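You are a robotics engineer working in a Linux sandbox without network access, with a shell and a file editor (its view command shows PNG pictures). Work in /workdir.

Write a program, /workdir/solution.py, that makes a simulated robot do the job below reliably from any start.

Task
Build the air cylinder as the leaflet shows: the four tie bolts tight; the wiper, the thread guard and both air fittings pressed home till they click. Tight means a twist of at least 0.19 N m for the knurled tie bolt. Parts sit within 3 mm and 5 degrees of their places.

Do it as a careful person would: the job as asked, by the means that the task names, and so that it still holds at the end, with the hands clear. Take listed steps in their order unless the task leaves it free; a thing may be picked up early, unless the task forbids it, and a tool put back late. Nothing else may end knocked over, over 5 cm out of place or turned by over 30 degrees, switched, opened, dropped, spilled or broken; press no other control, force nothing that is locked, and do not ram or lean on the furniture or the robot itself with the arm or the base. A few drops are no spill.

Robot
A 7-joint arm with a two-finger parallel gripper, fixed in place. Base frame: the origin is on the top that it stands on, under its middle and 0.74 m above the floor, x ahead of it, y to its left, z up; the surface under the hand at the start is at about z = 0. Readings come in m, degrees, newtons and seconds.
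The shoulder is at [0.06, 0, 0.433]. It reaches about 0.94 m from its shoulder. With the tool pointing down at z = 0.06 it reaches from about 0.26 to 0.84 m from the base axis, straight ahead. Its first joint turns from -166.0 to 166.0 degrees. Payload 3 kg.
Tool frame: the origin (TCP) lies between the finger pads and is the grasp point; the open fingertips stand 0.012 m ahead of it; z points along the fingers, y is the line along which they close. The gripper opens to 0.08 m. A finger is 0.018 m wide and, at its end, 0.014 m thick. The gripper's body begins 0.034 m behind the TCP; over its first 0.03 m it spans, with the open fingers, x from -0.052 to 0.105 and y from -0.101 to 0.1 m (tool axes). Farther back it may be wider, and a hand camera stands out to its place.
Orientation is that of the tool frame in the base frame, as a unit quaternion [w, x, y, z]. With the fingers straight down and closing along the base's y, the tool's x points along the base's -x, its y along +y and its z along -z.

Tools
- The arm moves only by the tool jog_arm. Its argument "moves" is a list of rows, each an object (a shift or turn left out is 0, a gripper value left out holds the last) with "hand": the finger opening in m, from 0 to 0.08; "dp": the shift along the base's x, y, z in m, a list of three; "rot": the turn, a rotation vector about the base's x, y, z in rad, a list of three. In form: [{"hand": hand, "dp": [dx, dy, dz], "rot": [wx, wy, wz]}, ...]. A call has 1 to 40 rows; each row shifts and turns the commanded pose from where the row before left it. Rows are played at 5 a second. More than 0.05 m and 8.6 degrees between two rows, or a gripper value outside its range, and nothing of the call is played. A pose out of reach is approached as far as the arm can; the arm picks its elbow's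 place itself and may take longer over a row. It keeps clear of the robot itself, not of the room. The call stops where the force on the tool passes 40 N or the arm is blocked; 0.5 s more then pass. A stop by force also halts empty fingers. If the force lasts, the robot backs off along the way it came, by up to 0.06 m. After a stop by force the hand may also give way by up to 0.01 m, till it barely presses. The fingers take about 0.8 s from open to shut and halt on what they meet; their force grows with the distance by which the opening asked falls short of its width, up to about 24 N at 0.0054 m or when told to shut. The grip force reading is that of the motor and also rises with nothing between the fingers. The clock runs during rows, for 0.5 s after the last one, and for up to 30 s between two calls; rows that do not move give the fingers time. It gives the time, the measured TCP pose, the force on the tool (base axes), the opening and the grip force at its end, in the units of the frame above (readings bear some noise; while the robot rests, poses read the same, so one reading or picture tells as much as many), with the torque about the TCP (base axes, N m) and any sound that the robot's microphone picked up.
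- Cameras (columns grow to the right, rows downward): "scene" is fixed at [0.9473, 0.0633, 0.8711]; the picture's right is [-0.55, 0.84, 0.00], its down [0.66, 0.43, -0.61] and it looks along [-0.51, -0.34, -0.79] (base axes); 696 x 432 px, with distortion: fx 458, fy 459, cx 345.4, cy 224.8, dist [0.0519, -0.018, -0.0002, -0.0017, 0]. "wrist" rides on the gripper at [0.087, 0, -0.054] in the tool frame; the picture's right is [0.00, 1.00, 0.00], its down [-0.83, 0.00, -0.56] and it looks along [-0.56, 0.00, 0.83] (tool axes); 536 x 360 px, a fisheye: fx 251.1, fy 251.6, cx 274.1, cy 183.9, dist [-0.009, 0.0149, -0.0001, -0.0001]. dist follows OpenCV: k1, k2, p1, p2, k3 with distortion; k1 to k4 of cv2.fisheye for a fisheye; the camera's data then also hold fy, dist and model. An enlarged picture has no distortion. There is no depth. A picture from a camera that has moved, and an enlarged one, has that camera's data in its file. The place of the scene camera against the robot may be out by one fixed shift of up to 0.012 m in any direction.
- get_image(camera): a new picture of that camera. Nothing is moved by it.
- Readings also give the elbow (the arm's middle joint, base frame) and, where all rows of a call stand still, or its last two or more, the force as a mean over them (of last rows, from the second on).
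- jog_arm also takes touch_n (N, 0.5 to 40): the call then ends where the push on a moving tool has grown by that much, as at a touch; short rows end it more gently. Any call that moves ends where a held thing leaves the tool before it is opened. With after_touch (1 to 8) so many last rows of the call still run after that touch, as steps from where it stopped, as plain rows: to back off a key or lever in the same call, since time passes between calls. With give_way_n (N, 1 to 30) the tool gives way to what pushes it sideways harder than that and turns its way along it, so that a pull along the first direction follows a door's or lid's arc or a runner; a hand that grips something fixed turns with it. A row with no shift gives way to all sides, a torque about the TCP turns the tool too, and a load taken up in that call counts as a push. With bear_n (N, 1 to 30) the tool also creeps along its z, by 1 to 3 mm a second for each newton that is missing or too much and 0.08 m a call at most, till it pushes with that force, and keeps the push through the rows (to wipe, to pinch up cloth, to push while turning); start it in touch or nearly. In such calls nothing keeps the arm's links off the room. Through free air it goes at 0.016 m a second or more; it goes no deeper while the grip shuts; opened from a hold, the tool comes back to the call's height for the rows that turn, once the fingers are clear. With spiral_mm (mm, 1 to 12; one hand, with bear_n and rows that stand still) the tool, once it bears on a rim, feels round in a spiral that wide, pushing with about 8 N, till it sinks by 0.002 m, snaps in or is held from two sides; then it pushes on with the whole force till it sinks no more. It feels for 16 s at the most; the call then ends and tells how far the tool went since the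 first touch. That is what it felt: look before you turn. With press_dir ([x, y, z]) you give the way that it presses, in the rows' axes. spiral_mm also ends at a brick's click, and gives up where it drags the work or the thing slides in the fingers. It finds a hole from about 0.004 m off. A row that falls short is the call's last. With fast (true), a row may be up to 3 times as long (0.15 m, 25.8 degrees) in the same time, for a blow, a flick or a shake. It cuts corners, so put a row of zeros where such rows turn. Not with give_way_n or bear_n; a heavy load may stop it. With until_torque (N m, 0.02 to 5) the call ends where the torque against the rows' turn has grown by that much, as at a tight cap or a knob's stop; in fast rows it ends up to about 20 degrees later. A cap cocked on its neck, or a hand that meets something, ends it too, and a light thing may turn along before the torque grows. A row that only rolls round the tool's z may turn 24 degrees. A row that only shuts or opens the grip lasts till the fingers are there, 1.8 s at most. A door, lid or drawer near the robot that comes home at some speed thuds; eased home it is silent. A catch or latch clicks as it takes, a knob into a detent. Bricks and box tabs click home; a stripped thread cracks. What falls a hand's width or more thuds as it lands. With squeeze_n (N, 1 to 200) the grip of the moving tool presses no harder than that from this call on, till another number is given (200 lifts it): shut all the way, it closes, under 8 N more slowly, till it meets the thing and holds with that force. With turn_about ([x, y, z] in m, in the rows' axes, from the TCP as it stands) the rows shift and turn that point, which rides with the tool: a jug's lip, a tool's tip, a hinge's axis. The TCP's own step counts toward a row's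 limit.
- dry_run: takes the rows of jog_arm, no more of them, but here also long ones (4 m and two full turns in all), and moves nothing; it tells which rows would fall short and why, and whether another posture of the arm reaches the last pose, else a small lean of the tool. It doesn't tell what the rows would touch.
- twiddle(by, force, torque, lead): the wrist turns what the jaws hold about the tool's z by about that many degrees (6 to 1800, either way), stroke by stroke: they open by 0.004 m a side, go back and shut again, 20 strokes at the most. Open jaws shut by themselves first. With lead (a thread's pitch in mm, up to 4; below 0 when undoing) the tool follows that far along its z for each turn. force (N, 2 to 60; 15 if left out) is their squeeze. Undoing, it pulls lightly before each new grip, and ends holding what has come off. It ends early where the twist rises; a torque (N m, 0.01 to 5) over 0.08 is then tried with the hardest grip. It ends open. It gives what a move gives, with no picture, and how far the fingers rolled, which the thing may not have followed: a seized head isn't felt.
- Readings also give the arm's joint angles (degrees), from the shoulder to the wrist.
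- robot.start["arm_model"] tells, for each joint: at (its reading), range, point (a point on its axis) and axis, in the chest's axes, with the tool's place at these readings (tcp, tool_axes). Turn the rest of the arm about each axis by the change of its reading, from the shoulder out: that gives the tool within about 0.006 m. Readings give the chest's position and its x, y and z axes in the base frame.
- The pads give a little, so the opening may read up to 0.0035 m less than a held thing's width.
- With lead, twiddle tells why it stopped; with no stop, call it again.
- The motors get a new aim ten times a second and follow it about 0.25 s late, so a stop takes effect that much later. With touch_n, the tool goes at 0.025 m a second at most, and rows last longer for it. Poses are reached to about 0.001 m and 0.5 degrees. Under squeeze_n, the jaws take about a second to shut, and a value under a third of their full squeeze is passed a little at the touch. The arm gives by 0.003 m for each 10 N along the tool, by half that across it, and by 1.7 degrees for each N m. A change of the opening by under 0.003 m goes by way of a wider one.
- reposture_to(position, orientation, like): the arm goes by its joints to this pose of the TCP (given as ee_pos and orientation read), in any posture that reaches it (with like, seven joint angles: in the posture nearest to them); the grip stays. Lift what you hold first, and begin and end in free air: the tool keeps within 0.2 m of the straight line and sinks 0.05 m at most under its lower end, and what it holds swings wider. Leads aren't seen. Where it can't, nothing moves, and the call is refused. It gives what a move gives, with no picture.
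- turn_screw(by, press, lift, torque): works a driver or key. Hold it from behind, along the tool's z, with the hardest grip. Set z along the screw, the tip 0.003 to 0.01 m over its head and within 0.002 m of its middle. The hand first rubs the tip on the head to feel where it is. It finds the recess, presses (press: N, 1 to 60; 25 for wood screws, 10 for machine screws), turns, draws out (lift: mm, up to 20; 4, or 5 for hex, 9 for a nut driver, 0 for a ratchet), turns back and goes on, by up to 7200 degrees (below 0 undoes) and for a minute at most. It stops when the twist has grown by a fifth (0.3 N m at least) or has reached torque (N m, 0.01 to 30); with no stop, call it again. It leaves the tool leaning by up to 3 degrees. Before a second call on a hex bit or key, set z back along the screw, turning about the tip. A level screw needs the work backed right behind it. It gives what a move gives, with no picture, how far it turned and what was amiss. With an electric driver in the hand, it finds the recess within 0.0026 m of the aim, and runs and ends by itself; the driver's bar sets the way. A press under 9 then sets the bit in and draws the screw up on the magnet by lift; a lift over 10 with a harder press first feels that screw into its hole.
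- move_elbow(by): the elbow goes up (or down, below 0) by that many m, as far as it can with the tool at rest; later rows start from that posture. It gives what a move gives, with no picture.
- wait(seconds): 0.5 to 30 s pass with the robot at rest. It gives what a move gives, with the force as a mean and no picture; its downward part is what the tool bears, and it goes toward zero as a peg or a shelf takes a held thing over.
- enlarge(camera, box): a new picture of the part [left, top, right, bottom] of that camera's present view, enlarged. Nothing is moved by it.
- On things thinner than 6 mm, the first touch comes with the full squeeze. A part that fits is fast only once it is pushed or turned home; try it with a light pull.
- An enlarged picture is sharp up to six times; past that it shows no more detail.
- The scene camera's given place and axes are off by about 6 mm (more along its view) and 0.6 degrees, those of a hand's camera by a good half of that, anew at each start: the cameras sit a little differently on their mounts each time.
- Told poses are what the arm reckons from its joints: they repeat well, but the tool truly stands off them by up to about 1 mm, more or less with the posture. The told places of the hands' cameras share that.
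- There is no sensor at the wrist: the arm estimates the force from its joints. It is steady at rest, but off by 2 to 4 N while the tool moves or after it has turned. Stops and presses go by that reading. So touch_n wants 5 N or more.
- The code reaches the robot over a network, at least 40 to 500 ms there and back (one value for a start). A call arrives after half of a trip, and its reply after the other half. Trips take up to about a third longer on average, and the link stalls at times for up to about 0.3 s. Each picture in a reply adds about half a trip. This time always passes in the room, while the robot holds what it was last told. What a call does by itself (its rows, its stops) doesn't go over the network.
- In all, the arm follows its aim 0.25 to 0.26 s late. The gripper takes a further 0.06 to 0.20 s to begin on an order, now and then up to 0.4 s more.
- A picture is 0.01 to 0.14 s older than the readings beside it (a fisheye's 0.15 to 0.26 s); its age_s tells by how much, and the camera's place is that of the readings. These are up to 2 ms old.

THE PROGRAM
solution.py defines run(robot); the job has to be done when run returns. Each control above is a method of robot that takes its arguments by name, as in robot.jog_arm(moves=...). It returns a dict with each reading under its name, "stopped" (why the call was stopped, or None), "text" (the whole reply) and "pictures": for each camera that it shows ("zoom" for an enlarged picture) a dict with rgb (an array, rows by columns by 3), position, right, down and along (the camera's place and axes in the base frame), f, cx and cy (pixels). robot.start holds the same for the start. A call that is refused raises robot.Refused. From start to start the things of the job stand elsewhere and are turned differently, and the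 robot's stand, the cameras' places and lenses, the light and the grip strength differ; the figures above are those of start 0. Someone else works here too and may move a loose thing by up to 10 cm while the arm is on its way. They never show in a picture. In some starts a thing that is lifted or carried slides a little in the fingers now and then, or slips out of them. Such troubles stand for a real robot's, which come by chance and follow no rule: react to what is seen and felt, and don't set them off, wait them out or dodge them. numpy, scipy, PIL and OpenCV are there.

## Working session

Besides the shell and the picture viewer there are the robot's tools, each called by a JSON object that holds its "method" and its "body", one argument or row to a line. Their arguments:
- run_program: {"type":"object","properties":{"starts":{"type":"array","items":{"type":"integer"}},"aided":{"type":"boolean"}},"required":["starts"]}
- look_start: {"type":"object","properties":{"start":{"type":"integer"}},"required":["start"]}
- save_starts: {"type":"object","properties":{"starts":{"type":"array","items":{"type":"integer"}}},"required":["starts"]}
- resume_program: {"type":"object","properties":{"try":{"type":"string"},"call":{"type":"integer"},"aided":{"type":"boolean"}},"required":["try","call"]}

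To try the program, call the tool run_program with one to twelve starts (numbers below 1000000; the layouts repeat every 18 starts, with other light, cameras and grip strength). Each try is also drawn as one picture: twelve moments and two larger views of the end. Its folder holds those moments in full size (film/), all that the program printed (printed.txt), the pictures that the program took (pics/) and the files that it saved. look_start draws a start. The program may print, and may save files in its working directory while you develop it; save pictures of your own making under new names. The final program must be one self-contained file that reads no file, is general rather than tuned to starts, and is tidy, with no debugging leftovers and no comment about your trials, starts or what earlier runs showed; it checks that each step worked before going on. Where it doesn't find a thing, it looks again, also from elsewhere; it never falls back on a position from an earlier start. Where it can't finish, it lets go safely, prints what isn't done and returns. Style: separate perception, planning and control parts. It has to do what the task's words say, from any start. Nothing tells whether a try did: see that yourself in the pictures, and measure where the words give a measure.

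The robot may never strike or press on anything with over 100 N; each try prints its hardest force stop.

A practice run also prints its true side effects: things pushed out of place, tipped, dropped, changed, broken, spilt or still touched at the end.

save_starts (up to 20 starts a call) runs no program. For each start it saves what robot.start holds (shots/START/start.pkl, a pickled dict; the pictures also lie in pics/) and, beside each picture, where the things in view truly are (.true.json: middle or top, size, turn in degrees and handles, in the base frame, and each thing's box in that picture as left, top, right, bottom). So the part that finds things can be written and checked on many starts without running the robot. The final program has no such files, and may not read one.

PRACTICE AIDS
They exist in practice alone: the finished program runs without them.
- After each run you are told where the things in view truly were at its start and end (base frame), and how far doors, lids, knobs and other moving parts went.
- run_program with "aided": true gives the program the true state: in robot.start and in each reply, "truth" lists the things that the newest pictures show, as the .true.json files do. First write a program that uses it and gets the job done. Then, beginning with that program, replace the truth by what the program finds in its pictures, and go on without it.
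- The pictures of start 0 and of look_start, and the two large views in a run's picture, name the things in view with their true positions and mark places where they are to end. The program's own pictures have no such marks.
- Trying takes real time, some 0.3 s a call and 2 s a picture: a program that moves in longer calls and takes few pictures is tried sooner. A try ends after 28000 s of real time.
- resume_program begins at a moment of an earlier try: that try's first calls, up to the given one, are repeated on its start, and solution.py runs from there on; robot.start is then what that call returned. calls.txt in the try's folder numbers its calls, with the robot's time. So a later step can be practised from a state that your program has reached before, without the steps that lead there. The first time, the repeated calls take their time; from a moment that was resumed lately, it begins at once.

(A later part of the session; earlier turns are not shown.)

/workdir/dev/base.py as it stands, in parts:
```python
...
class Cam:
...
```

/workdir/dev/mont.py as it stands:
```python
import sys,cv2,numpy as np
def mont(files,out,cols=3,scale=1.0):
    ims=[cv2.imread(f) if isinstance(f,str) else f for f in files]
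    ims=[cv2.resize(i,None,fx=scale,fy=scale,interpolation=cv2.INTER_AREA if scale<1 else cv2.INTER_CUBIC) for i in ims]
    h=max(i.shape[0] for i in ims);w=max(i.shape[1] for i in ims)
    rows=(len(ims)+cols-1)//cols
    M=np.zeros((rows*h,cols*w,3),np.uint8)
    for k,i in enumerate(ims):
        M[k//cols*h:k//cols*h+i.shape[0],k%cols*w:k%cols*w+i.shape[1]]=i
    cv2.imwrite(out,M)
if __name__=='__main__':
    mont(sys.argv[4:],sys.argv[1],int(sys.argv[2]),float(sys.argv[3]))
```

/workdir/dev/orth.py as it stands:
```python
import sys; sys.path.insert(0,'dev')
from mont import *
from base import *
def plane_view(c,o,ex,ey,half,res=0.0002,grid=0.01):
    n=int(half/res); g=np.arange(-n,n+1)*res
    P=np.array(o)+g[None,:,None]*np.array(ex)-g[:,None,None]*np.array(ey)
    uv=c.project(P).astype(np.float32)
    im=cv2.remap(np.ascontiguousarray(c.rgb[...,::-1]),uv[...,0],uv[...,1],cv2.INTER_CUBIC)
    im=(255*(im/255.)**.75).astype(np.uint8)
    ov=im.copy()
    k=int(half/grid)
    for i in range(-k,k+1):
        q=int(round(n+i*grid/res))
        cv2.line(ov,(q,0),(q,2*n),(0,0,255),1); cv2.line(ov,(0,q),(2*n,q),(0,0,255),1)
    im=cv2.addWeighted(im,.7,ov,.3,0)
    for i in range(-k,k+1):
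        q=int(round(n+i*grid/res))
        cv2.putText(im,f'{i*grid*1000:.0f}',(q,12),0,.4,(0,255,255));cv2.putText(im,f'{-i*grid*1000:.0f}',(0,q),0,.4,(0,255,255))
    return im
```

```bash
mkdir -p /workdir/src; cd /workdir; cat > src/a_head.py <<'E'
"""Builds the air cylinder of the leaflet with a 7-joint arm, a parallel gripper and a wrist camera.

The file has five parts: geometry helpers, the models of the parts, perception, planning and
control, and at the end the job itself. Poses are 4 x 4 matrices in the robot's base frame.
Lengths are in metres and angles in degrees, but the drawings of the parts are in millimetres.
"""
import itertools
from dataclasses import dataclass, field

import cv2
import numpy as np
from scipy import ndimage, signal
from scipy.spatial.transform import Rotation

# ======================================================================================
# Geometry
# ======================================================================================

MM = 1e-3
UP = np.array([0.0, 0.0, 1.0])


def unit(v):
    v = np.asarray(v, float)
    return v / np.maximum(np.linalg.norm(v, axis=-1, keepdims=True), 1e-12)


def norm(v):
    return float(np.linalg.norm(v))


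def wrap(angle):
    return (angle + 180.0) % 360.0 - 180.0


def frame(axes=None, origin=(0.0, 0.0, 0.0)):
    pose = np.eye(4)
    if axes is not None:
        pose[:3, :3] = axes
    pose[:3, 3] = origin
    return pose


def turn(axis, angle):
    """The rotation matrix for a turn about 'x', 'y' or 'z'."""
    c, s = np.cos(np.radians(angle)), np.sin(np.radians(angle))
    i, j = {"x": (1, 2), "y": (2, 0), "z": (0, 1)}[axis]
    axes = np.eye(3)
    axes[i, i], axes[i, j], axes[j, i], axes[j, j] = c, -s, s, c
    return axes


def from_rotvec(vector):
    return cv2.Rodrigues(np.asarray(vector, float))[0]


def to_rotvec(axes):
    return Rotation.from_matrix(axes).as_rotvec()


def inverse(pose):
    return frame(pose[:3, :3].T, -pose[:3, :3].T @ pose[:3, 3])


def apply(pose, points):
    return np.asarray(points, float) @ pose[:3, :3].T + pose[:3, 3]


def shifted(pose, shift):
    return frame(pose[:3, :3], pose[:3, 3] + shift)


def raised(pose, height):
    return shifted(pose, height * UP)


def at_height(pose, z):
    return raised(pose, z - pose[2, 3])


def nudged(pose, change, pivot=(0.0, 0.0, 0.0)):
    """The pose shifted by change[:3] and turned by change[3:] about its own point pivot."""
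    rotation, centre = from_rotvec(change[3:]), apply(pose, pivot)
    return frame(rotation @ pose[:3, :3], centre + rotation @ (pose[:3, 3] - centre) + change[:3])


def heading(pose):
    return float(np.degrees(np.arctan2(pose[1, 0], pose[0, 0])))


def tilt(pose):
    return float(np.degrees(np.arccos(np.clip(pose[2, 2], -1.0, 1.0))))


def angle_between(a, b):
    return float(np.degrees(norm(to_rotvec(a[:3, :3] @ b[:3, :3].T))))


def aligning(a, b):
    """The smallest rotation that takes the direction a to b."""
    axis = np.cross(a, b)
    return from_rotvec(unit(axis) * np.arctan2(norm(axis), np.dot(a, b)))


E
cat > src/b_shapes.py <<'E'
# ======================================================================================
# Models: the shapes of the things on the bench
# ======================================================================================

class Area:
    """A polygon (mm) with a quick test for points that lie well inside it."""

    def __init__(self, corners):
        corners = np.asarray(corners, float)
        self.cell = max(0.05, np.sqrt(np.prod(np.ptp(corners, axis=0))) / 1000)
        self.origin = corners.min(0) - 3 * self.cell
        cells = (corners - self.origin) / self.cell
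        mask = np.zeros(cells.max(0).astype(int)[::-1] + 5, np.uint8)
        cv2.fillPoly(mask, [np.round(cells).astype(np.int32)], 1)
        self.mask = cv2.erode(mask, np.ones((5, 5), np.uint8)) > 0

    def contains(self, a, b):
        rows, cols = self.mask.shape
        col = np.clip((a - self.origin[0]) / self.cell + 0.5, 0, cols - 1).astype(np.int32)
        row = np.clip((b - self.origin[1]) / self.cell + 0.5, 0, rows - 1).astype(np.int32)
        return self.mask[row, col]


def line_samples(a, b, spacing):
    """Rows of point and tangent along a straight edge."""
    a, b = np.asarray(a, float), np.asarray(b, float)
    count = int(round(norm(b - a) / spacing))
    steps = (np.arange(count)[:, None] + 0.5) / max(count, 1)
    return np.c_[a + steps * (b - a), np.tile(unit(b - a), (count, 1))]


class Lathe:
    """A solid of revolution about an upright axis, given by its outline of (radius, height)."""

    def __init__(self, outline, centre=(0.0, 0.0)):
        self.outline = np.array(outline, float)
        self.centre = np.array([*centre, 0.0])
        self.area = Area([(r if r > 0 else -1.0, z) for r, z in outline])

    def contains(self, points):
        radius = np.hypot(points[..., 0] - self.centre[0], points[..., 1] - self.centre[1])
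        return self.area.contains(radius, points[..., 2])

    def edges(self, spacing, eye=None):
        """Its circles and, when an eye is given, its flanks as seen from there."""
        rows = []
        for r, z in self.outline[self.outline[:, 0] > 0]:
            a = np.linspace(0, 2 * np.pi, max(12, int(2 * np.pi * r / spacing)), endpoint=False)
            rows.append(np.c_[r * np.cos(a), r * np.sin(a), z + 0 * a, -np.sin(a), np.cos(a), 0 * a])
        if eye is not None:
            x, y, height = eye - self.centre
            for (r0, z0), (r1, z1) in zip(self.outline[:-1], self.outline[1:]):
                if z1 - z0 < spacing / 2 or min(r0, r1) <= 0:
                    continue
                cosine = (r0 + (r1 - r0) * (height - z0) / (z1 - z0)) / max(np.hypot(x, y), 1e-6)
                for side in (-1, 1) if abs(cosine) < 1 else ():
                    a = np.arctan2(y, x) + side * np.arccos(cosine)
                    c, s = np.cos(a), np.sin(a)
                    rows.append(line_samples((r0 * c, r0 * s, z0), (r1 * c, r1 * s, z1), spacing))
        return np.vstack(rows) + np.r_[self.centre, 0, 0, 0]


class Prism:
    """An upright prism over a polygon."""

    def __init__(self, corners, bottom, top):
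        self.corners, self.bottom, self.top = np.array(corners, float), bottom, top
        self.area = Area(corners)

    def contains(self, points):
        level = (points[..., 2] > self.bottom + 0.1) & (points[..., 2] < self.top - 0.1)
        return level & self.area.contains(points[..., 0], points[..., 1])

    def edges(self, spacing, eye=None):
        rows = []
        for a, b in zip(self.corners, np.roll(self.corners, -1, axis=0)):
            rows += [line_samples((*a, z), (*b, z), spacing) for z in (self.bottom, self.top)]
            rows.append(line_samples((*a, self.bottom), (*a, self.top), spacing))
        return np.vstack(rows)


class Shape:
    """Solids less bores; tells which of its edges an eye can see."""

    SIGHT_STEPS = np.r_[0.3 * 1.35 ** np.arange(10), np.arange(6.0, 60.0, 2.0), np.arange(60.0, 190.0, 3.0)]

    def __init__(self, *solids, bores=()):
        self.solids, self.bores = solids, bores
        corners = np.vstack([solid.edges(2.0)[:, :3] for solid in solids])
        self.low, self.high = corners.min(0), corners.max(0)
        self.middle = (self.low + self.high) / 2 * MM
        self.reach = float(np.linalg.norm(corners * MM - self.middle, axis=1).max())
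        self.radius = float(np.hypot(corners[:, 0], corners[:, 1]).max()) * MM
        self.height = float(self.high[2]) * MM
        self.steps = self.SIGHT_STEPS[self.SIGHT_STEPS < 2 * self.reach / MM]

    def contains(self, points):
        near = np.all((points > self.low) & (points < self.high), axis=-1)
        chosen = points[near]
        inside = np.any([solid.contains(chosen) for solid in self.solids], axis=0)
        for bore in self.bores:
            inside[inside] = ~bore.contains(chosen[inside])
        near[near] = inside
        return near

    def visible_edges(self, eye, spacing):
        """Points and tangents of the edges seen from eye, and which of them are outlines."""
        eye, spacing = eye / MM, spacing / MM
        rows = [solid.edges(spacing, eye) for solid in self.solids]
        for bore in self.bores:
            rims = bore.edges(spacing)
            rows.append(rims[rims[:, 2] < bore.outline[:, 1].max()])
        rows = np.vstack(rows)
        sight = unit(eye - rows[:, :3])
        seen = ~self.contains(rows[:, None, :3] + sight[:, None] * self.steps[:, None]).any(1)
        rows, sight = rows[seen], sight[seen]
        outline = ~self.contains(rows[:, None, :3] - sight[:, None] * self.steps[:7, None]).any(1)
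        return rows[:, :3] * MM, rows[:, 3:], outline

    def hides(self, eye, points):
        """Which of the points lie behind this shape as seen from eye (all in its own frame)."""
        sight = unit(eye - points)
        closest = np.einsum("ij,ij->i", self.middle - points, sight)
        hidden = np.linalg.norm(points + sight * closest[:, None] - self.middle, axis=1) < self.reach
        along = closest[hidden, None] + np.arange(-self.reach, self.reach, 1.5 * MM)
        probes = points[hidden, None] + sight[hidden, None] * along[..., None]
        hidden[hidden] = (self.contains(probes / MM) & (along > 0)).any(1)
        return hidden


def box(x0, x1, y0, y1, bottom, top):
    return Prism([(x0, y0), (x1, y0), (x1, y1), (x0, y1)], bottom, top)


def tube(outer, inner, height, bevel):
    """A ring with bevelled rims, or a disc if inner is 0."""
    outside = [(outer - bevel, 0), (outer, bevel), (outer, height - bevel), (outer - bevel, height)]
    if not inner:
        return Lathe([(0, 0), *outside, (0, height)])
    return Lathe([(inner + bevel, 0), *outside, (inner + bevel, height), (inner, height - bevel), (inner, bevel)])


def drilling(centre, radius, bevel, top, bottom):
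    """A countersunk hole into a face at the height top."""
    rim = radius + bevel
    return Lathe([(0, bottom), (radius, bottom), (radius, top - bevel), (rim, top), (rim, top + 1), (0, top + 1)], centre)


E
cat > src/d_view.py <<'E'
# ======================================================================================
# Perception
# ======================================================================================

class View:
    """An undistorted picture with its camera's pose, and the things known to block the sight."""

    def __init__(self, picture, pose, blockers=()):
        self.rgb = cv2.GaussianBlur(np.asarray(picture["rgb"], np.float32), (0, 0), 0.8)
        self.size = np.array(self.rgb.shape[1::-1])
        self.focal, self.centre = picture["f"], np.array([picture["cx"], picture["cy"]])
        self.pose, self.blockers = pose, list(blockers)
        even = 30.0 * np.sqrt(self.rgb + 12.0)
        self.slopes = [cv2.Sobel(even, -1, *order, scale=1 / 8) for order in ((1, 0), (0, 1))]

    @property
    def eye(self):
        return self.pose[:3, 3]

    def project(self, points):
        local = (np.asarray(points) - self.eye) @ self.pose[:3, :3]
        return self.focal * local[..., :2] / np.maximum(local[..., 2:], 1e-4) + self.centre

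    def on_level(self, pixel, z):
        ray = self.pose[:3, :3] @ np.r_[(np.asarray(pixel) - self.centre) / self.focal, 1.0]
        return self.eye + ray * (z - self.eye[2]) / min(ray[2], -1e-3)

    def pixel_size(self, point):
        return max(float((point - self.eye) @ self.pose[:3, 2]), 0.02) / self.focal

    def covers(self, pixels, margin=3):
        return np.all((pixels > margin) & (pixels < self.size - 1 - margin), axis=-1)

    def sees(self, points, blockers=()):
        seen = self.covers(self.project(points))
        for shape, pose in [*self.blockers, *blockers]:
            back = inverse(pose)
            seen[seen] = ~shape.hides(apply(back, self.eye), apply(back, points[seen]))
        return seen

    @staticmethod
    def sample(image, pixels):
        return cv2.remap(image, np.float32(pixels), None, cv2.INTER_LINEAR, borderMode=cv2.BORDER_REPLICATE)

    def colours(self, points):
        return self.sample(self.rgb, self.project(points)[None])[0]

    def contrast(self, pixels, normals):
        """How strong an edge runs at pixels (n, m, 2) across the normals (n, 2)."""
        gx, gy = (self.sample(slope, pixels) for slope in self.slopes)
        nx, ny = np.float32(normals.T[:, :, None, None])
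        across, along = gx * nx + gy * ny, gx * ny - gy * nx
        return np.sqrt(np.maximum((across * across - 3 * along * along).sum(-1), 0)) * self.covers(pixels, 1)


def edge_weight(contrast):
    """Near 1 for a clear edge, near 0 for grain."""
    return contrast ** 2 / (contrast ** 2 + 6.0 ** 2)


class Trace:
    """The edges of a shape as one view should show them, and their match with that view."""

    def __init__(self, view, shape, pose, blockers=(), count=60):
        spacing = max(2 * np.pi * min(shape.reach, 0.025) / count, 2 * view.pixel_size(pose[:3, 3]))
        points, tangents, outline = shape.visible_edges(apply(inverse(pose), view.eye), spacing)
        seen = view.sees(apply(pose, points), blockers)
        self.view, self.share = view, float(seen.mean())
        self.points, self.tangents = points[seen], tangents[seen]
        self.weights = np.where(outline[seen], 1.0, 0.4)

    def lay_out(self, pose):
        """The edge points in the room and in the picture, and the edges' normals there."""
        points = apply(pose, self.points)
        pixels = self.view.project(points)
        along = unit(self.view.project(apply(pose, self.points + 1e-4 * self.tangents)) - pixels)
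        return points, pixels, np.c_[-along[:, 1], along[:, 0]]

    def match(self, pose, window):
        """For each edge point: where it is, how its picture moves across the edge when it is
        shifted, how far off (px) the nearest edge in the picture lies, and how good that is."""
        points, pixels, normals = self.lay_out(pose)
        offsets = np.arange(-np.ceil(2.5 * window) - 1, np.ceil(2.5 * window) + 2)
        contrast = self.view.contrast(pixels[:, None] + normals[:, None] * offsets[:, None], normals)
        left, mid, right = contrast[:, :-2], contrast[:, 1:-1], contrast[:, 2:]
        peak = (mid > left) & (mid >= right)
        where = offsets[1:-1] + peak * 0.5 * (right - left) / np.maximum(2 * mid - left - right, 1e-6)
        nearness = peak * np.exp(-0.5 * (where / window) ** 2)
        best = np.arange(len(points)), np.argmax(nearness * mid / (mid + 20.0), axis=1)
        moved = self.view.project(points[:, None] + 1e-5 * np.eye(3)) - pixels[:, None]
        slope = np.einsum("nij,nj->ni", moved, normals) / 1e-5
        return points, slope, where[best], nearness[best] * edge_weight(mid[best])

    def scores(self, pose, shifts):
        """The share of the edges that the picture bears out, for each shift of the pose."""
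        points, _, normals = self.lay_out(pose)
        contrast = self.view.contrast(self.view.project(points[:, None] + shifts), normals)
        return self.weights @ edge_weight(contrast) / self.weights.sum()


@dataclass
class Fit:
    pose: np.ndarray
    support: float = 0.0
    share: float = 0.0


def refine(views, shape, pose, freedom, blockers=(), pivot=(0, 0, 0), windows=(3, 2, 1.5, 1, 1), prior=None):
    """Draws the shape's edges onto those of the views. freedom is a 6 x n matrix whose columns
    are the shifts and turns (about pivot) by which the pose may plausibly differ from prior."""
    traces = [Trace(view, shape, pose, blockers, 100) for view in views]
    traces = [trace for trace in traces if len(trace.points) >= 8]
    if not traces:
        return Fit(pose)
    prior = pose if prior is None else prior
    change = np.r_[apply(pose, pivot) - apply(prior, pivot), to_rotvec(pose[:3, :3] @ prior[:3, :3].T)]
    amounts = np.linalg.lstsq(freedom, change, rcond=None)[0]
    for window in np.repeat(windows, 2):
        matrix, vector = np.eye(len(amounts)), -amounts
        for trace in traces:
            points, slope, offset, quality = trace.match(pose, window)
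            jacobian = np.c_[slope, np.cross(points - apply(pose, pivot), slope)] @ freedom
            weighted = jacobian.T * (quality * trace.weights * 0.5)
            matrix, vector = matrix + weighted @ jacobian, vector + weighted @ offset
        step = np.linalg.solve(matrix, vector)
        amounts, pose = amounts + step, nudged(pose, freedom @ step, pivot)
    borne = sum(trace.match(pose, 1.3)[3] @ trace.weights for trace in traces)
    return Fit(pose, borne / sum(trace.weights.sum() for trace in traces), max(trace.share for trace in traces))


def freedom_of(shift=(0, 0, 0), angle=(0, 0, 0), axes=np.eye(3)):
    """The freedom to shift (m) along and to turn (degrees) about the given axes."""
    spread = np.r_[shift, np.radians(angle)]
    return (np.kron(np.eye(2), axes) * spread)[:, spread > 0]


def slide(view, shape, pose, reach, axes=np.eye(3)[:2], blockers=()):
    """The shift of the pose, by up to reach along two axes, that fits the view best."""
    trace = Trace(view, shape, pose, blockers, 40)
    if len(trace.points) < 8:
        return Fit(pose)
    count = int(min(np.ceil(reach / (1.5 * view.pixel_size(apply(pose, shape.middle)))), 30))
    steps = np.linspace(-reach, reach, 2 * count + 1)
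    shifts = np.stack(np.meshgrid(steps, steps), -1).reshape(-1, 2) @ axes
    scores = trace.scores(pose, shifts)
    return Fit(shifted(pose, shifts[np.argmax(scores)]), float(scores.max()), trace.share)


E
cat > dev/lib.py <<'E'
import sys,glob,pickle,json,time
sys.path.insert(0,'/workdir/dev')
from mont import mont
import base as B
for f in sorted(glob.glob('/workdir/src/*.py')): exec(compile(open(f).read(),f,'exec'))
np.set_printoptions(suppress=True,linewidth=200,precision=4)
def told(p):
    U,_,V=np.linalg.svd(np.array([p['right'],p['down'],p['along']],float).T)
    return frame(U@V,p['position'])
def overlay(view,items,scale=2,flip=True):
    im=(255*(np.clip(view.rgb[...,::-1],0,255)/255.)**.75).astype(np.uint8)
    im=cv2.resize(im,None,fx=scale,fy=scale,interpolation=cv2.INTER_CUBIC)
    for it in items:
        shape,pose=it[:2]
        t=Trace(view,shape,pose,it[2] if len(it)>2 else (),100)
        if not len(t.points): continue
        _,px,_=t.lay_out(pose)
        for (u,v),w in zip((px+.5)*scale-.5,t.weights):
            cv2.circle(im,(int(round(u)),int(round(v))),1,(0,0,255) if w>.5 else (0,255,255),-1)
    return np.ascontiguousarray(im[::-1,::-1]) if flip else im
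def loadpic(path):
    p=json.load(open(path[:-4]+'.json')); p['rgb']=cv2.imread(path)[...,::-1]; return p
E
cat > dev/c1.py <<'E'
from lib import *
def cap(h=44,c=5,lw=16,ll=80): return [(h,lw),(h,h-c),(h-c,h),(c-h,h),(-h,h-c),(-h,c-h),(c-h,-h),(h-c,-h),(h,c-h),(h,-lw),(ll,-lw),(ll,lw)]
P0=dict(h=44,c=5,lw=16,ll=80,bot=10,b=34,br=3.2,bb=1,port=62,pr=5,pb=1.2,R=29,Rb=1,fl=32)
def mk(d):
    top=40
    return Shape(Prism(cap(d['h'],d['c'],d['lw'],d['ll']),d['bot'],top),bores=[drilling((x*d['b'],y*d['b']),d['br'],d['bb'],top,15) for x in(-1,1) for y in (-1,1)]+[drilling((d['port'],0),d['pr'],d['pb'],top,15),drilling((0,0),d['R'],d['Rb'],top,d['fl'])])
if __name__=='__main__':
  S=mk(P0); ims=[]
  for s in (0,18,36):
    D=pickle.load(open(f'runs/006_start{s}/data.pkl','rb'))[:10]
    for i,d in enumerate(D):
        v=View(d['pic'],told(d['pic'])); t=time.time()
        f=slide(v,S,frame(turn('z',90.3),[.43,-.33,0]),.012); t1=time.time()
        g=refine([v],S,f.pose,freedom_of([.01]*3,[2]*3),windows=(5,4,3,2,1.5,1,1),pivot=(0,0,.04))
        print(s,i,round(f.support,2),round(g.support,2),apply(g.pose,[0,0,.04])*1000,heading(g.pose),tilt(g.pose),t1-t,time.time()-t1)
        if s==36 and i in(1,5,7,9): ims.append(overlay(v,[(S,g.pose)],1.8))
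  mont(ims,'pics/a.png',2,1)
E
python3 dev/c1.py
```

```text
0 0 0.45 0.67 [ 427.8429 -330.0704   33.7348] 90.19169227537498 0.7361839380946158 0.1988382339477539 0.03914189338684082
0 1 0.53 0.7 [ 427.9343 -333.262    34.4466] 90.13849367381974 0.7375172240223837 0.08987998962402344 0.03363823890686035
0 2 0.49 0.66 [ 430.5483 -334.6163   34.2603] 90.13859443033152 0.5605836347759023 0.08114480972290039 0.03396892547607422
0 3 0.49 0.67 [ 433.1749 -333.1999   34.2261] 90.16279238273145 0.5488405581867061 0.08214020729064941 0.03495216369628906
0 4 0.5 0.71 [ 433.0607 -330.0124   33.6346] 89.81809119545365 1.5917391477507683 0.08680486679077148 0.07061457633972168
0 5 0.38 0.32 [ 433.5456 -336.123    39.6981] 91.22947720774197 6.2533088613148795 0.06961774826049805 0.03189992904663086
0 6 0.42 0.68 [ 432.7409 -332.8631   34.1784] 90.21135367147043 0.4584387949634358 0.06778359413146973 0.031759023666381836
0 7 0.43 0.64 [ 430.7076 -333.9331   34.2359] 90.14556494887142 0.5451814965480565 0.08005690574645996 0.08189702033996582
0 8 0.41 0.68 [ 428.141  -332.3725   34.7162] 90.19639658304423 0.11394764526671249 0.09111928939819336 0.03405594825744629
0 9 0.38 0.67 [ 428.2387 -329.7723   34.1358] 90.14339998276557 0.7242891662855007 0.09679603576660156 0.03334236145019531
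18 0 0.38 0.75 [ 427.2866 -334.8645   32.5296] 89.50165748924958 0.22248915511519454 0.12717914581298828 0.03512883186340332
18 1 0.45 0.75 [ 431.2806 -336.8701   32.7495] 89.46648345907487 0.4986949782869346 0.11252522468566895 0.03825807571411133
18 2 0.39 0.71 [ 435.3872 -334.5505   32.705 ] 89.41452553979623 0.1349406527232284 0.08346366882324219 0.033599853515625
18 3 0.42 0.44 [ 432.647  -333.1419   40.5212] 90.25712717515515 3.819365287961375 0.07421207427978516 0.032267093658447266
18 4 0.41 0.75 [ 431.4845 -327.2296   32.6862] 89.37602991000448 0.9722704657569078 0.0803682804107666 0.03438520431518555
18 5 0.39 0.34 [ 431.88   -333.5944   41.7604] 90.7196112844559 2.9833971328047846 0.07651638984680176 0.03525376319885254
18 6 0.37 0.72 [ 435.1125 -330.1523   33.4302] 89.51825716643162 0.4044428493086886 0.06888031959533691 0.03136873245239258
18 7 0.36 0.37 [ 427.684  -332.7511   39.8163] 89.82030447986936 1.7884756090459262 0.06785941123962402 0.03177785873413086
18 8 0.4 0.73 [ 430.4919 -337.692    33.6002] 89.45924828472637 0.26537053324413146 0.0778508186340332 0.03535819053649902
18 9 0.33 0.71 [ 426.1773 -334.9172   33.5917] 89.53018960599684 0.3496383936315539 0.11675333976745605 0.03769087791442871
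36 0 0.84 0.75 [ 434.9363 -327.5798   39.6782] 90.289940912012 0.6406394539125712 0.10993099212646484 0.03354811668395996
36 1 0.82 0.74 [ 429.4724 -324.5117   39.6382] 90.12969412634334 0.3588719491394035 0.09205484390258789 0.034197330474853516
36 2 0.79 0.69 [ 424.4509 -327.4842   39.6198] 90.10725823845173 0.3999326861765886 0.09299445152282715 0.0501551628112793
36 3 0.82 0.72 [ 424.9079 -333.6396   39.2468] 90.32307351099628 0.31562009945702785 0.07957267761230469 0.030791521072387695
36 4 0.85 0.74 [ 429.7282 -336.4402   39.1882] 89.8582873121488 1.5922227762071346 0.07865476608276367 0.031340837478637695
36 5 0.83 0.71 [ 429.4255 -336.231    40.385 ] 90.08304933298761 0.4646927275330164 0.07466650009155273 0.036878347396850586
36 6 0.8 0.71 [ 424.8741 -332.9367   39.9057] 90.1963730654908 0.35748299699566927 0.06673741340637207 0.03354167938232422
36 7 0.75 0.67 [ 425.1635 -327.1635   39.7242] 90.13882702258964 0.27519487506219664 0.07448577880859375 0.03508758544921875
36 8 0.77 0.72 [ 430.5007 -324.6576   39.7886] 90.0894371048683 0.4330963989269156 0.07728743553161621 0.03128385543823242
36 9 0.79 0.7 [ 435.2838 -327.9115   39.5795] 90.24726012966762 0.7350540581182039 0.09479475021362305 0.038308143615722656
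```

View /workdir/pics/a.png

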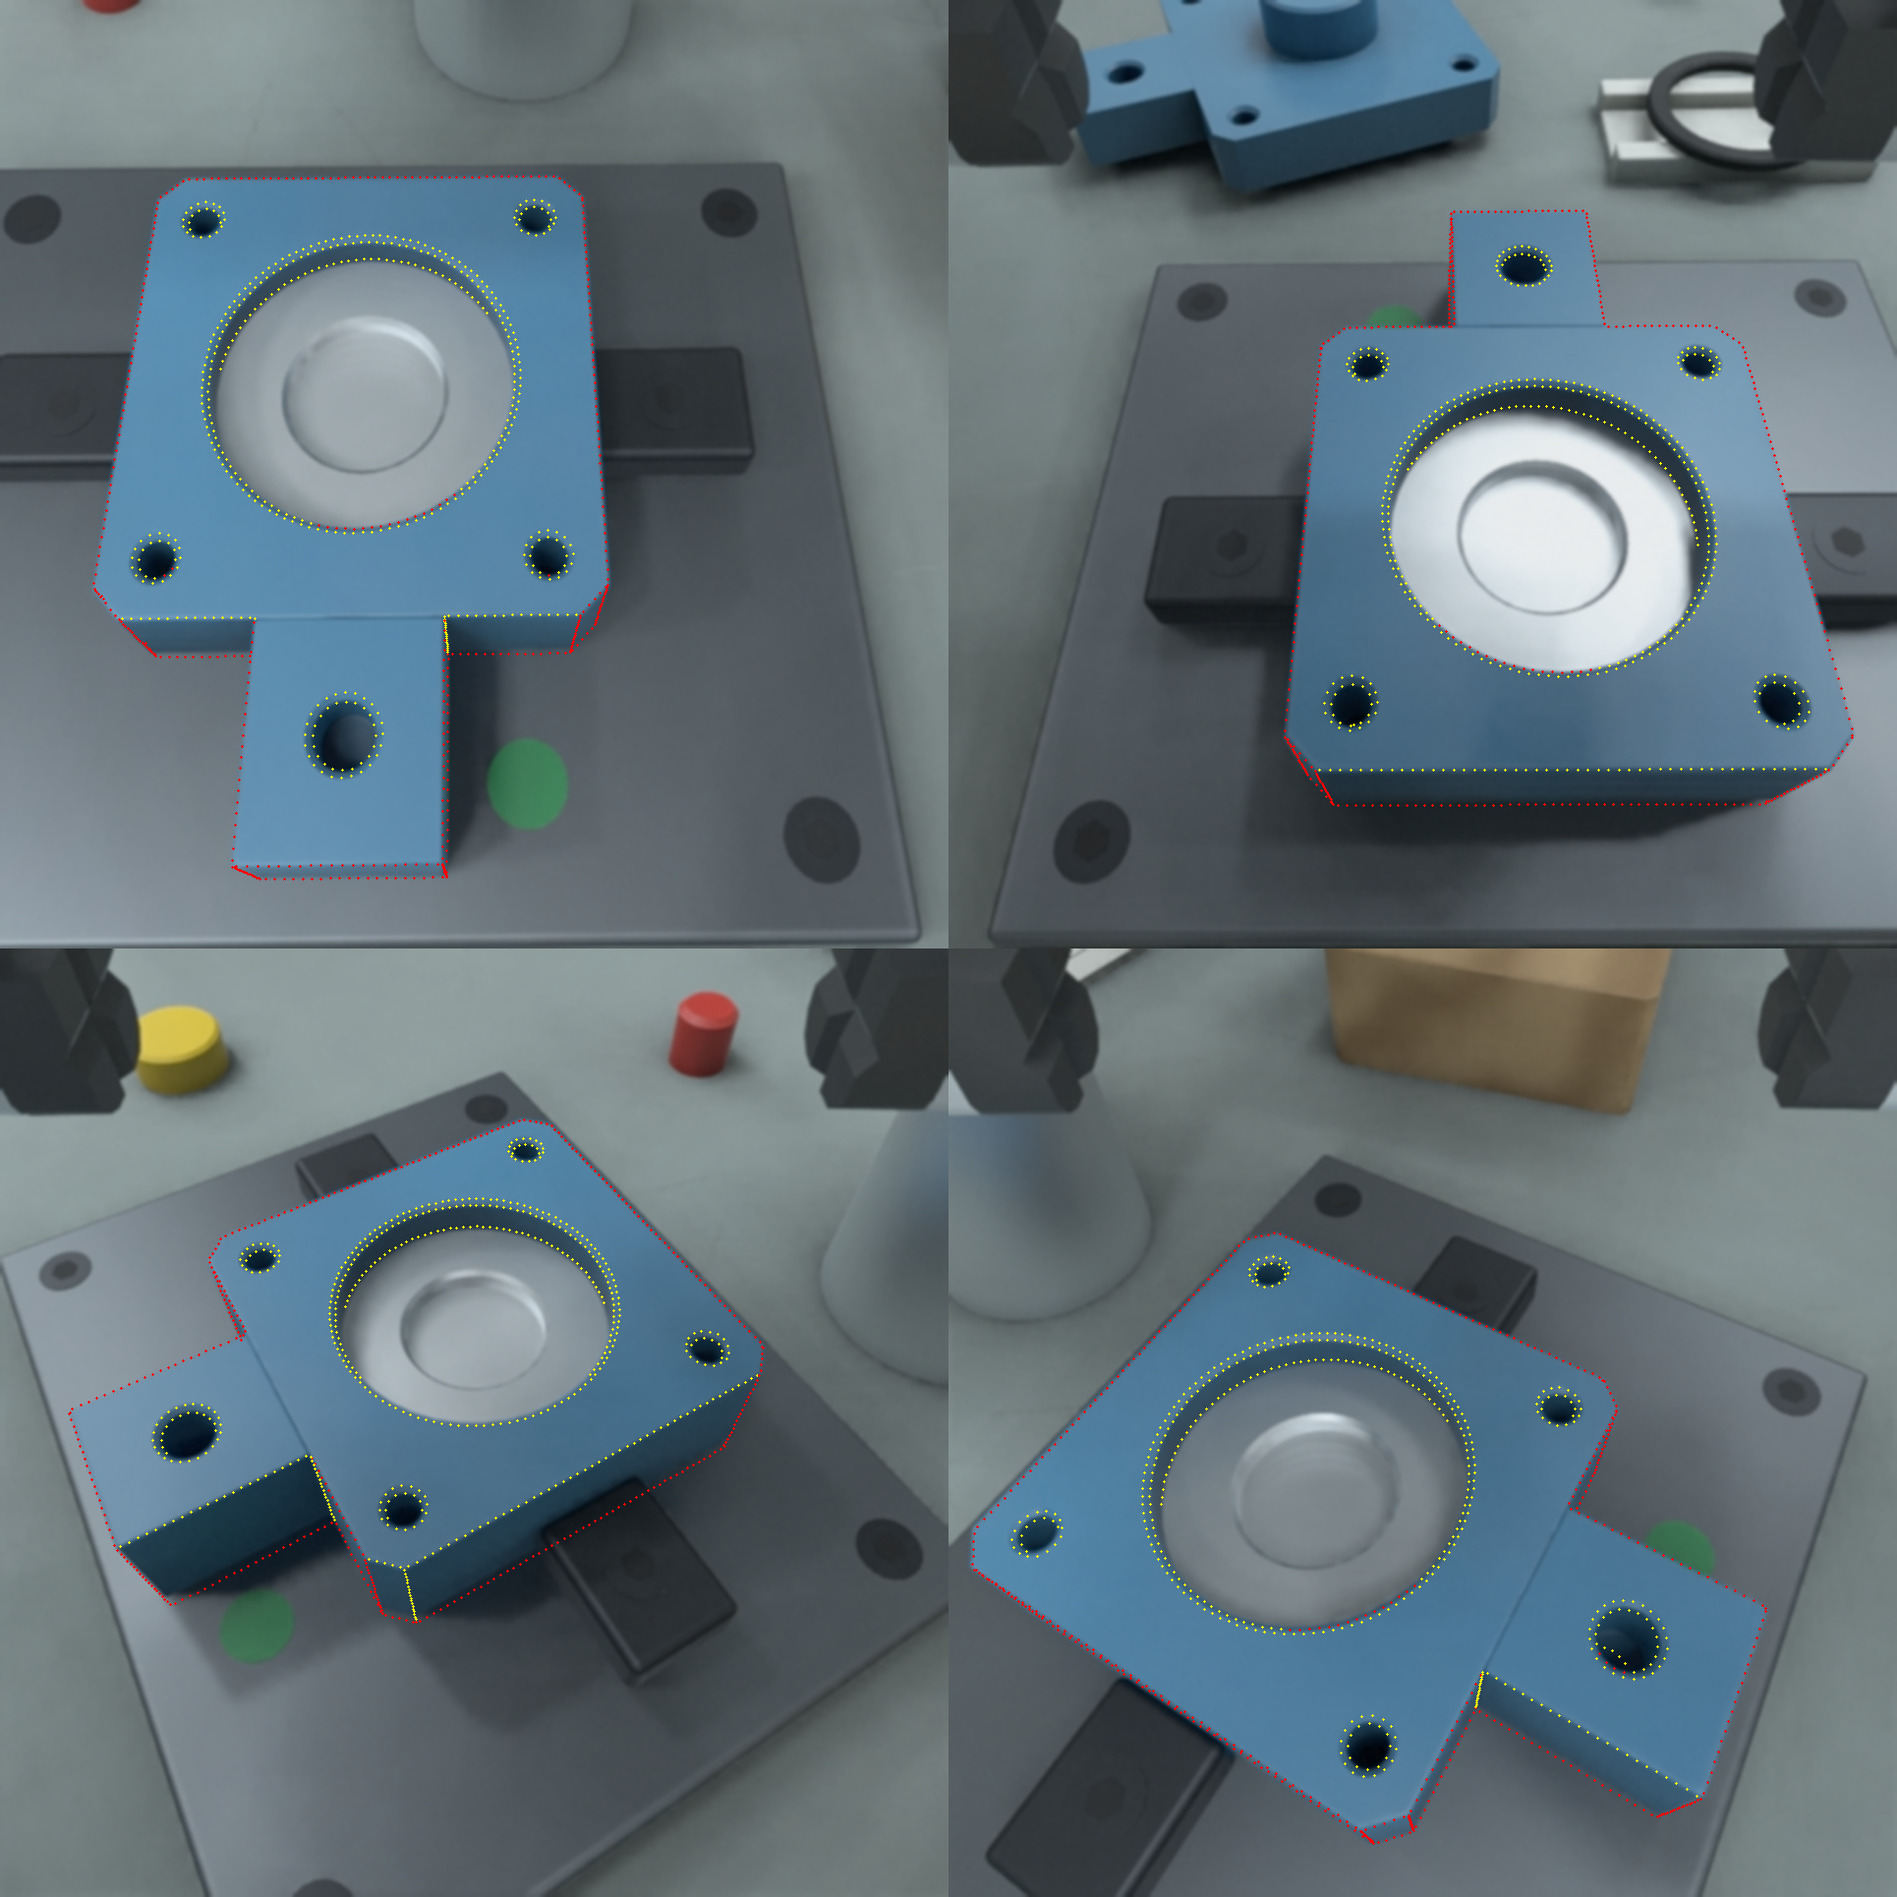

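```bash
cd /workdir; cat >> dev/lib.py <<'E'
def tune(mk,P,obs,freedom,steps=(.4,.2,.1),keys=None,rounds=1,pivot=(0,0,0)):
    """obs: list of [view,pose]; coordinate scan of the dims"""
    def score(S):
        tot=w=0
        for v,p in obs:
            t=Trace(v,S,p,(),150)
            if len(t.points)<5: continue
            tot+=t.match(p,1.0)[3]@t.weights; w+=t.weights.sum()
        return tot/w
    P=dict(P)
    for st in steps:
        for k in (keys or P):
            c=[P[k]+st*i for i in range(-3,4)]; sc=[]
            for x in c:
                try: sc.append(score(mk({**P,k:x})))
                except Exception as e: sc.append(0)
            P[k]=round(c[int(np.argmax(sc))],2)
        S=mk(P)
        for o in obs: o[1]=refine([o[0]],S,o[1],freedom,pivot=pivot).pose
        print(st,round(score(S),3),P,flush=True)
    return P
E
cat > dev/c2.py <<'E'
from c1 import *
S=mk(P0); D=pickle.load(open(f'runs/006_start36/data.pkl','rb'))[1:10]
obs=[]; F=freedom_of([.01]*3,[2]*3)
for d in D:
    v=View(d['pic'],told(d['pic']))
    f=slide(v,S,frame(turn('z',90.3),[.43,-.33,0]),.012)
    obs.append([v,refine([v],S,f.pose,F).pose])
tune(mk,{**P0,'bot':12,'fl':31},obs,F,(.3,.1,.05),keys=[k for k in P0 if k!='h'])
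E
python3 dev/c2.py; python3 - <<'E'
import sys; sys.path.insert(0,'dev')
from orth import *
mont([plane_view(Cam(pickle.load(open(f'shots/{s}/start.pkl','rb'))['pictures']['scene']),[0,0,.1],[1,0,0],[0,1,0],.3,.001,.05) for s in (0,2,4,13,14,16)],'pics/a.png',3,1)
E
```

```text
0.3 0.734 {'h': 44, 'c': 4.7, 'lw': 16.0, 'll': 80.0, 'bot': 12.9, 'b': 34.3, 'br': 3.2, 'bb': 1.0, 'port': 62.0, 'pr': 5.0, 'pb': 0.3, 'R': 28.7, 'Rb': 1.0, 'fl': 31.6}
0.1 0.756 {'h': 44, 'c': 4.8, 'lw': 15.9, 'll': 79.9, 'bot': 13.2, 'b': 34.2, 'br': 3.2, 'bb': 0.9, 'port': 61.9, 'pr': 5.1, 'pb': 0.3, 'R': 28.8, 'Rb': 1.0, 'fl': 31.3}
0.05 0.763 {'h': 44, 'c': 4.85, 'lw': 15.85, 'll': 79.9, 'bot': 13.35, 'b': 34.15, 'br': 3.25, 'bb': 0.9, 'port': 61.85, 'pr': 5.1, 'pb': 0.3, 'R': 28.8, 'Rb': 0.95, 'fl': 31.2}
```

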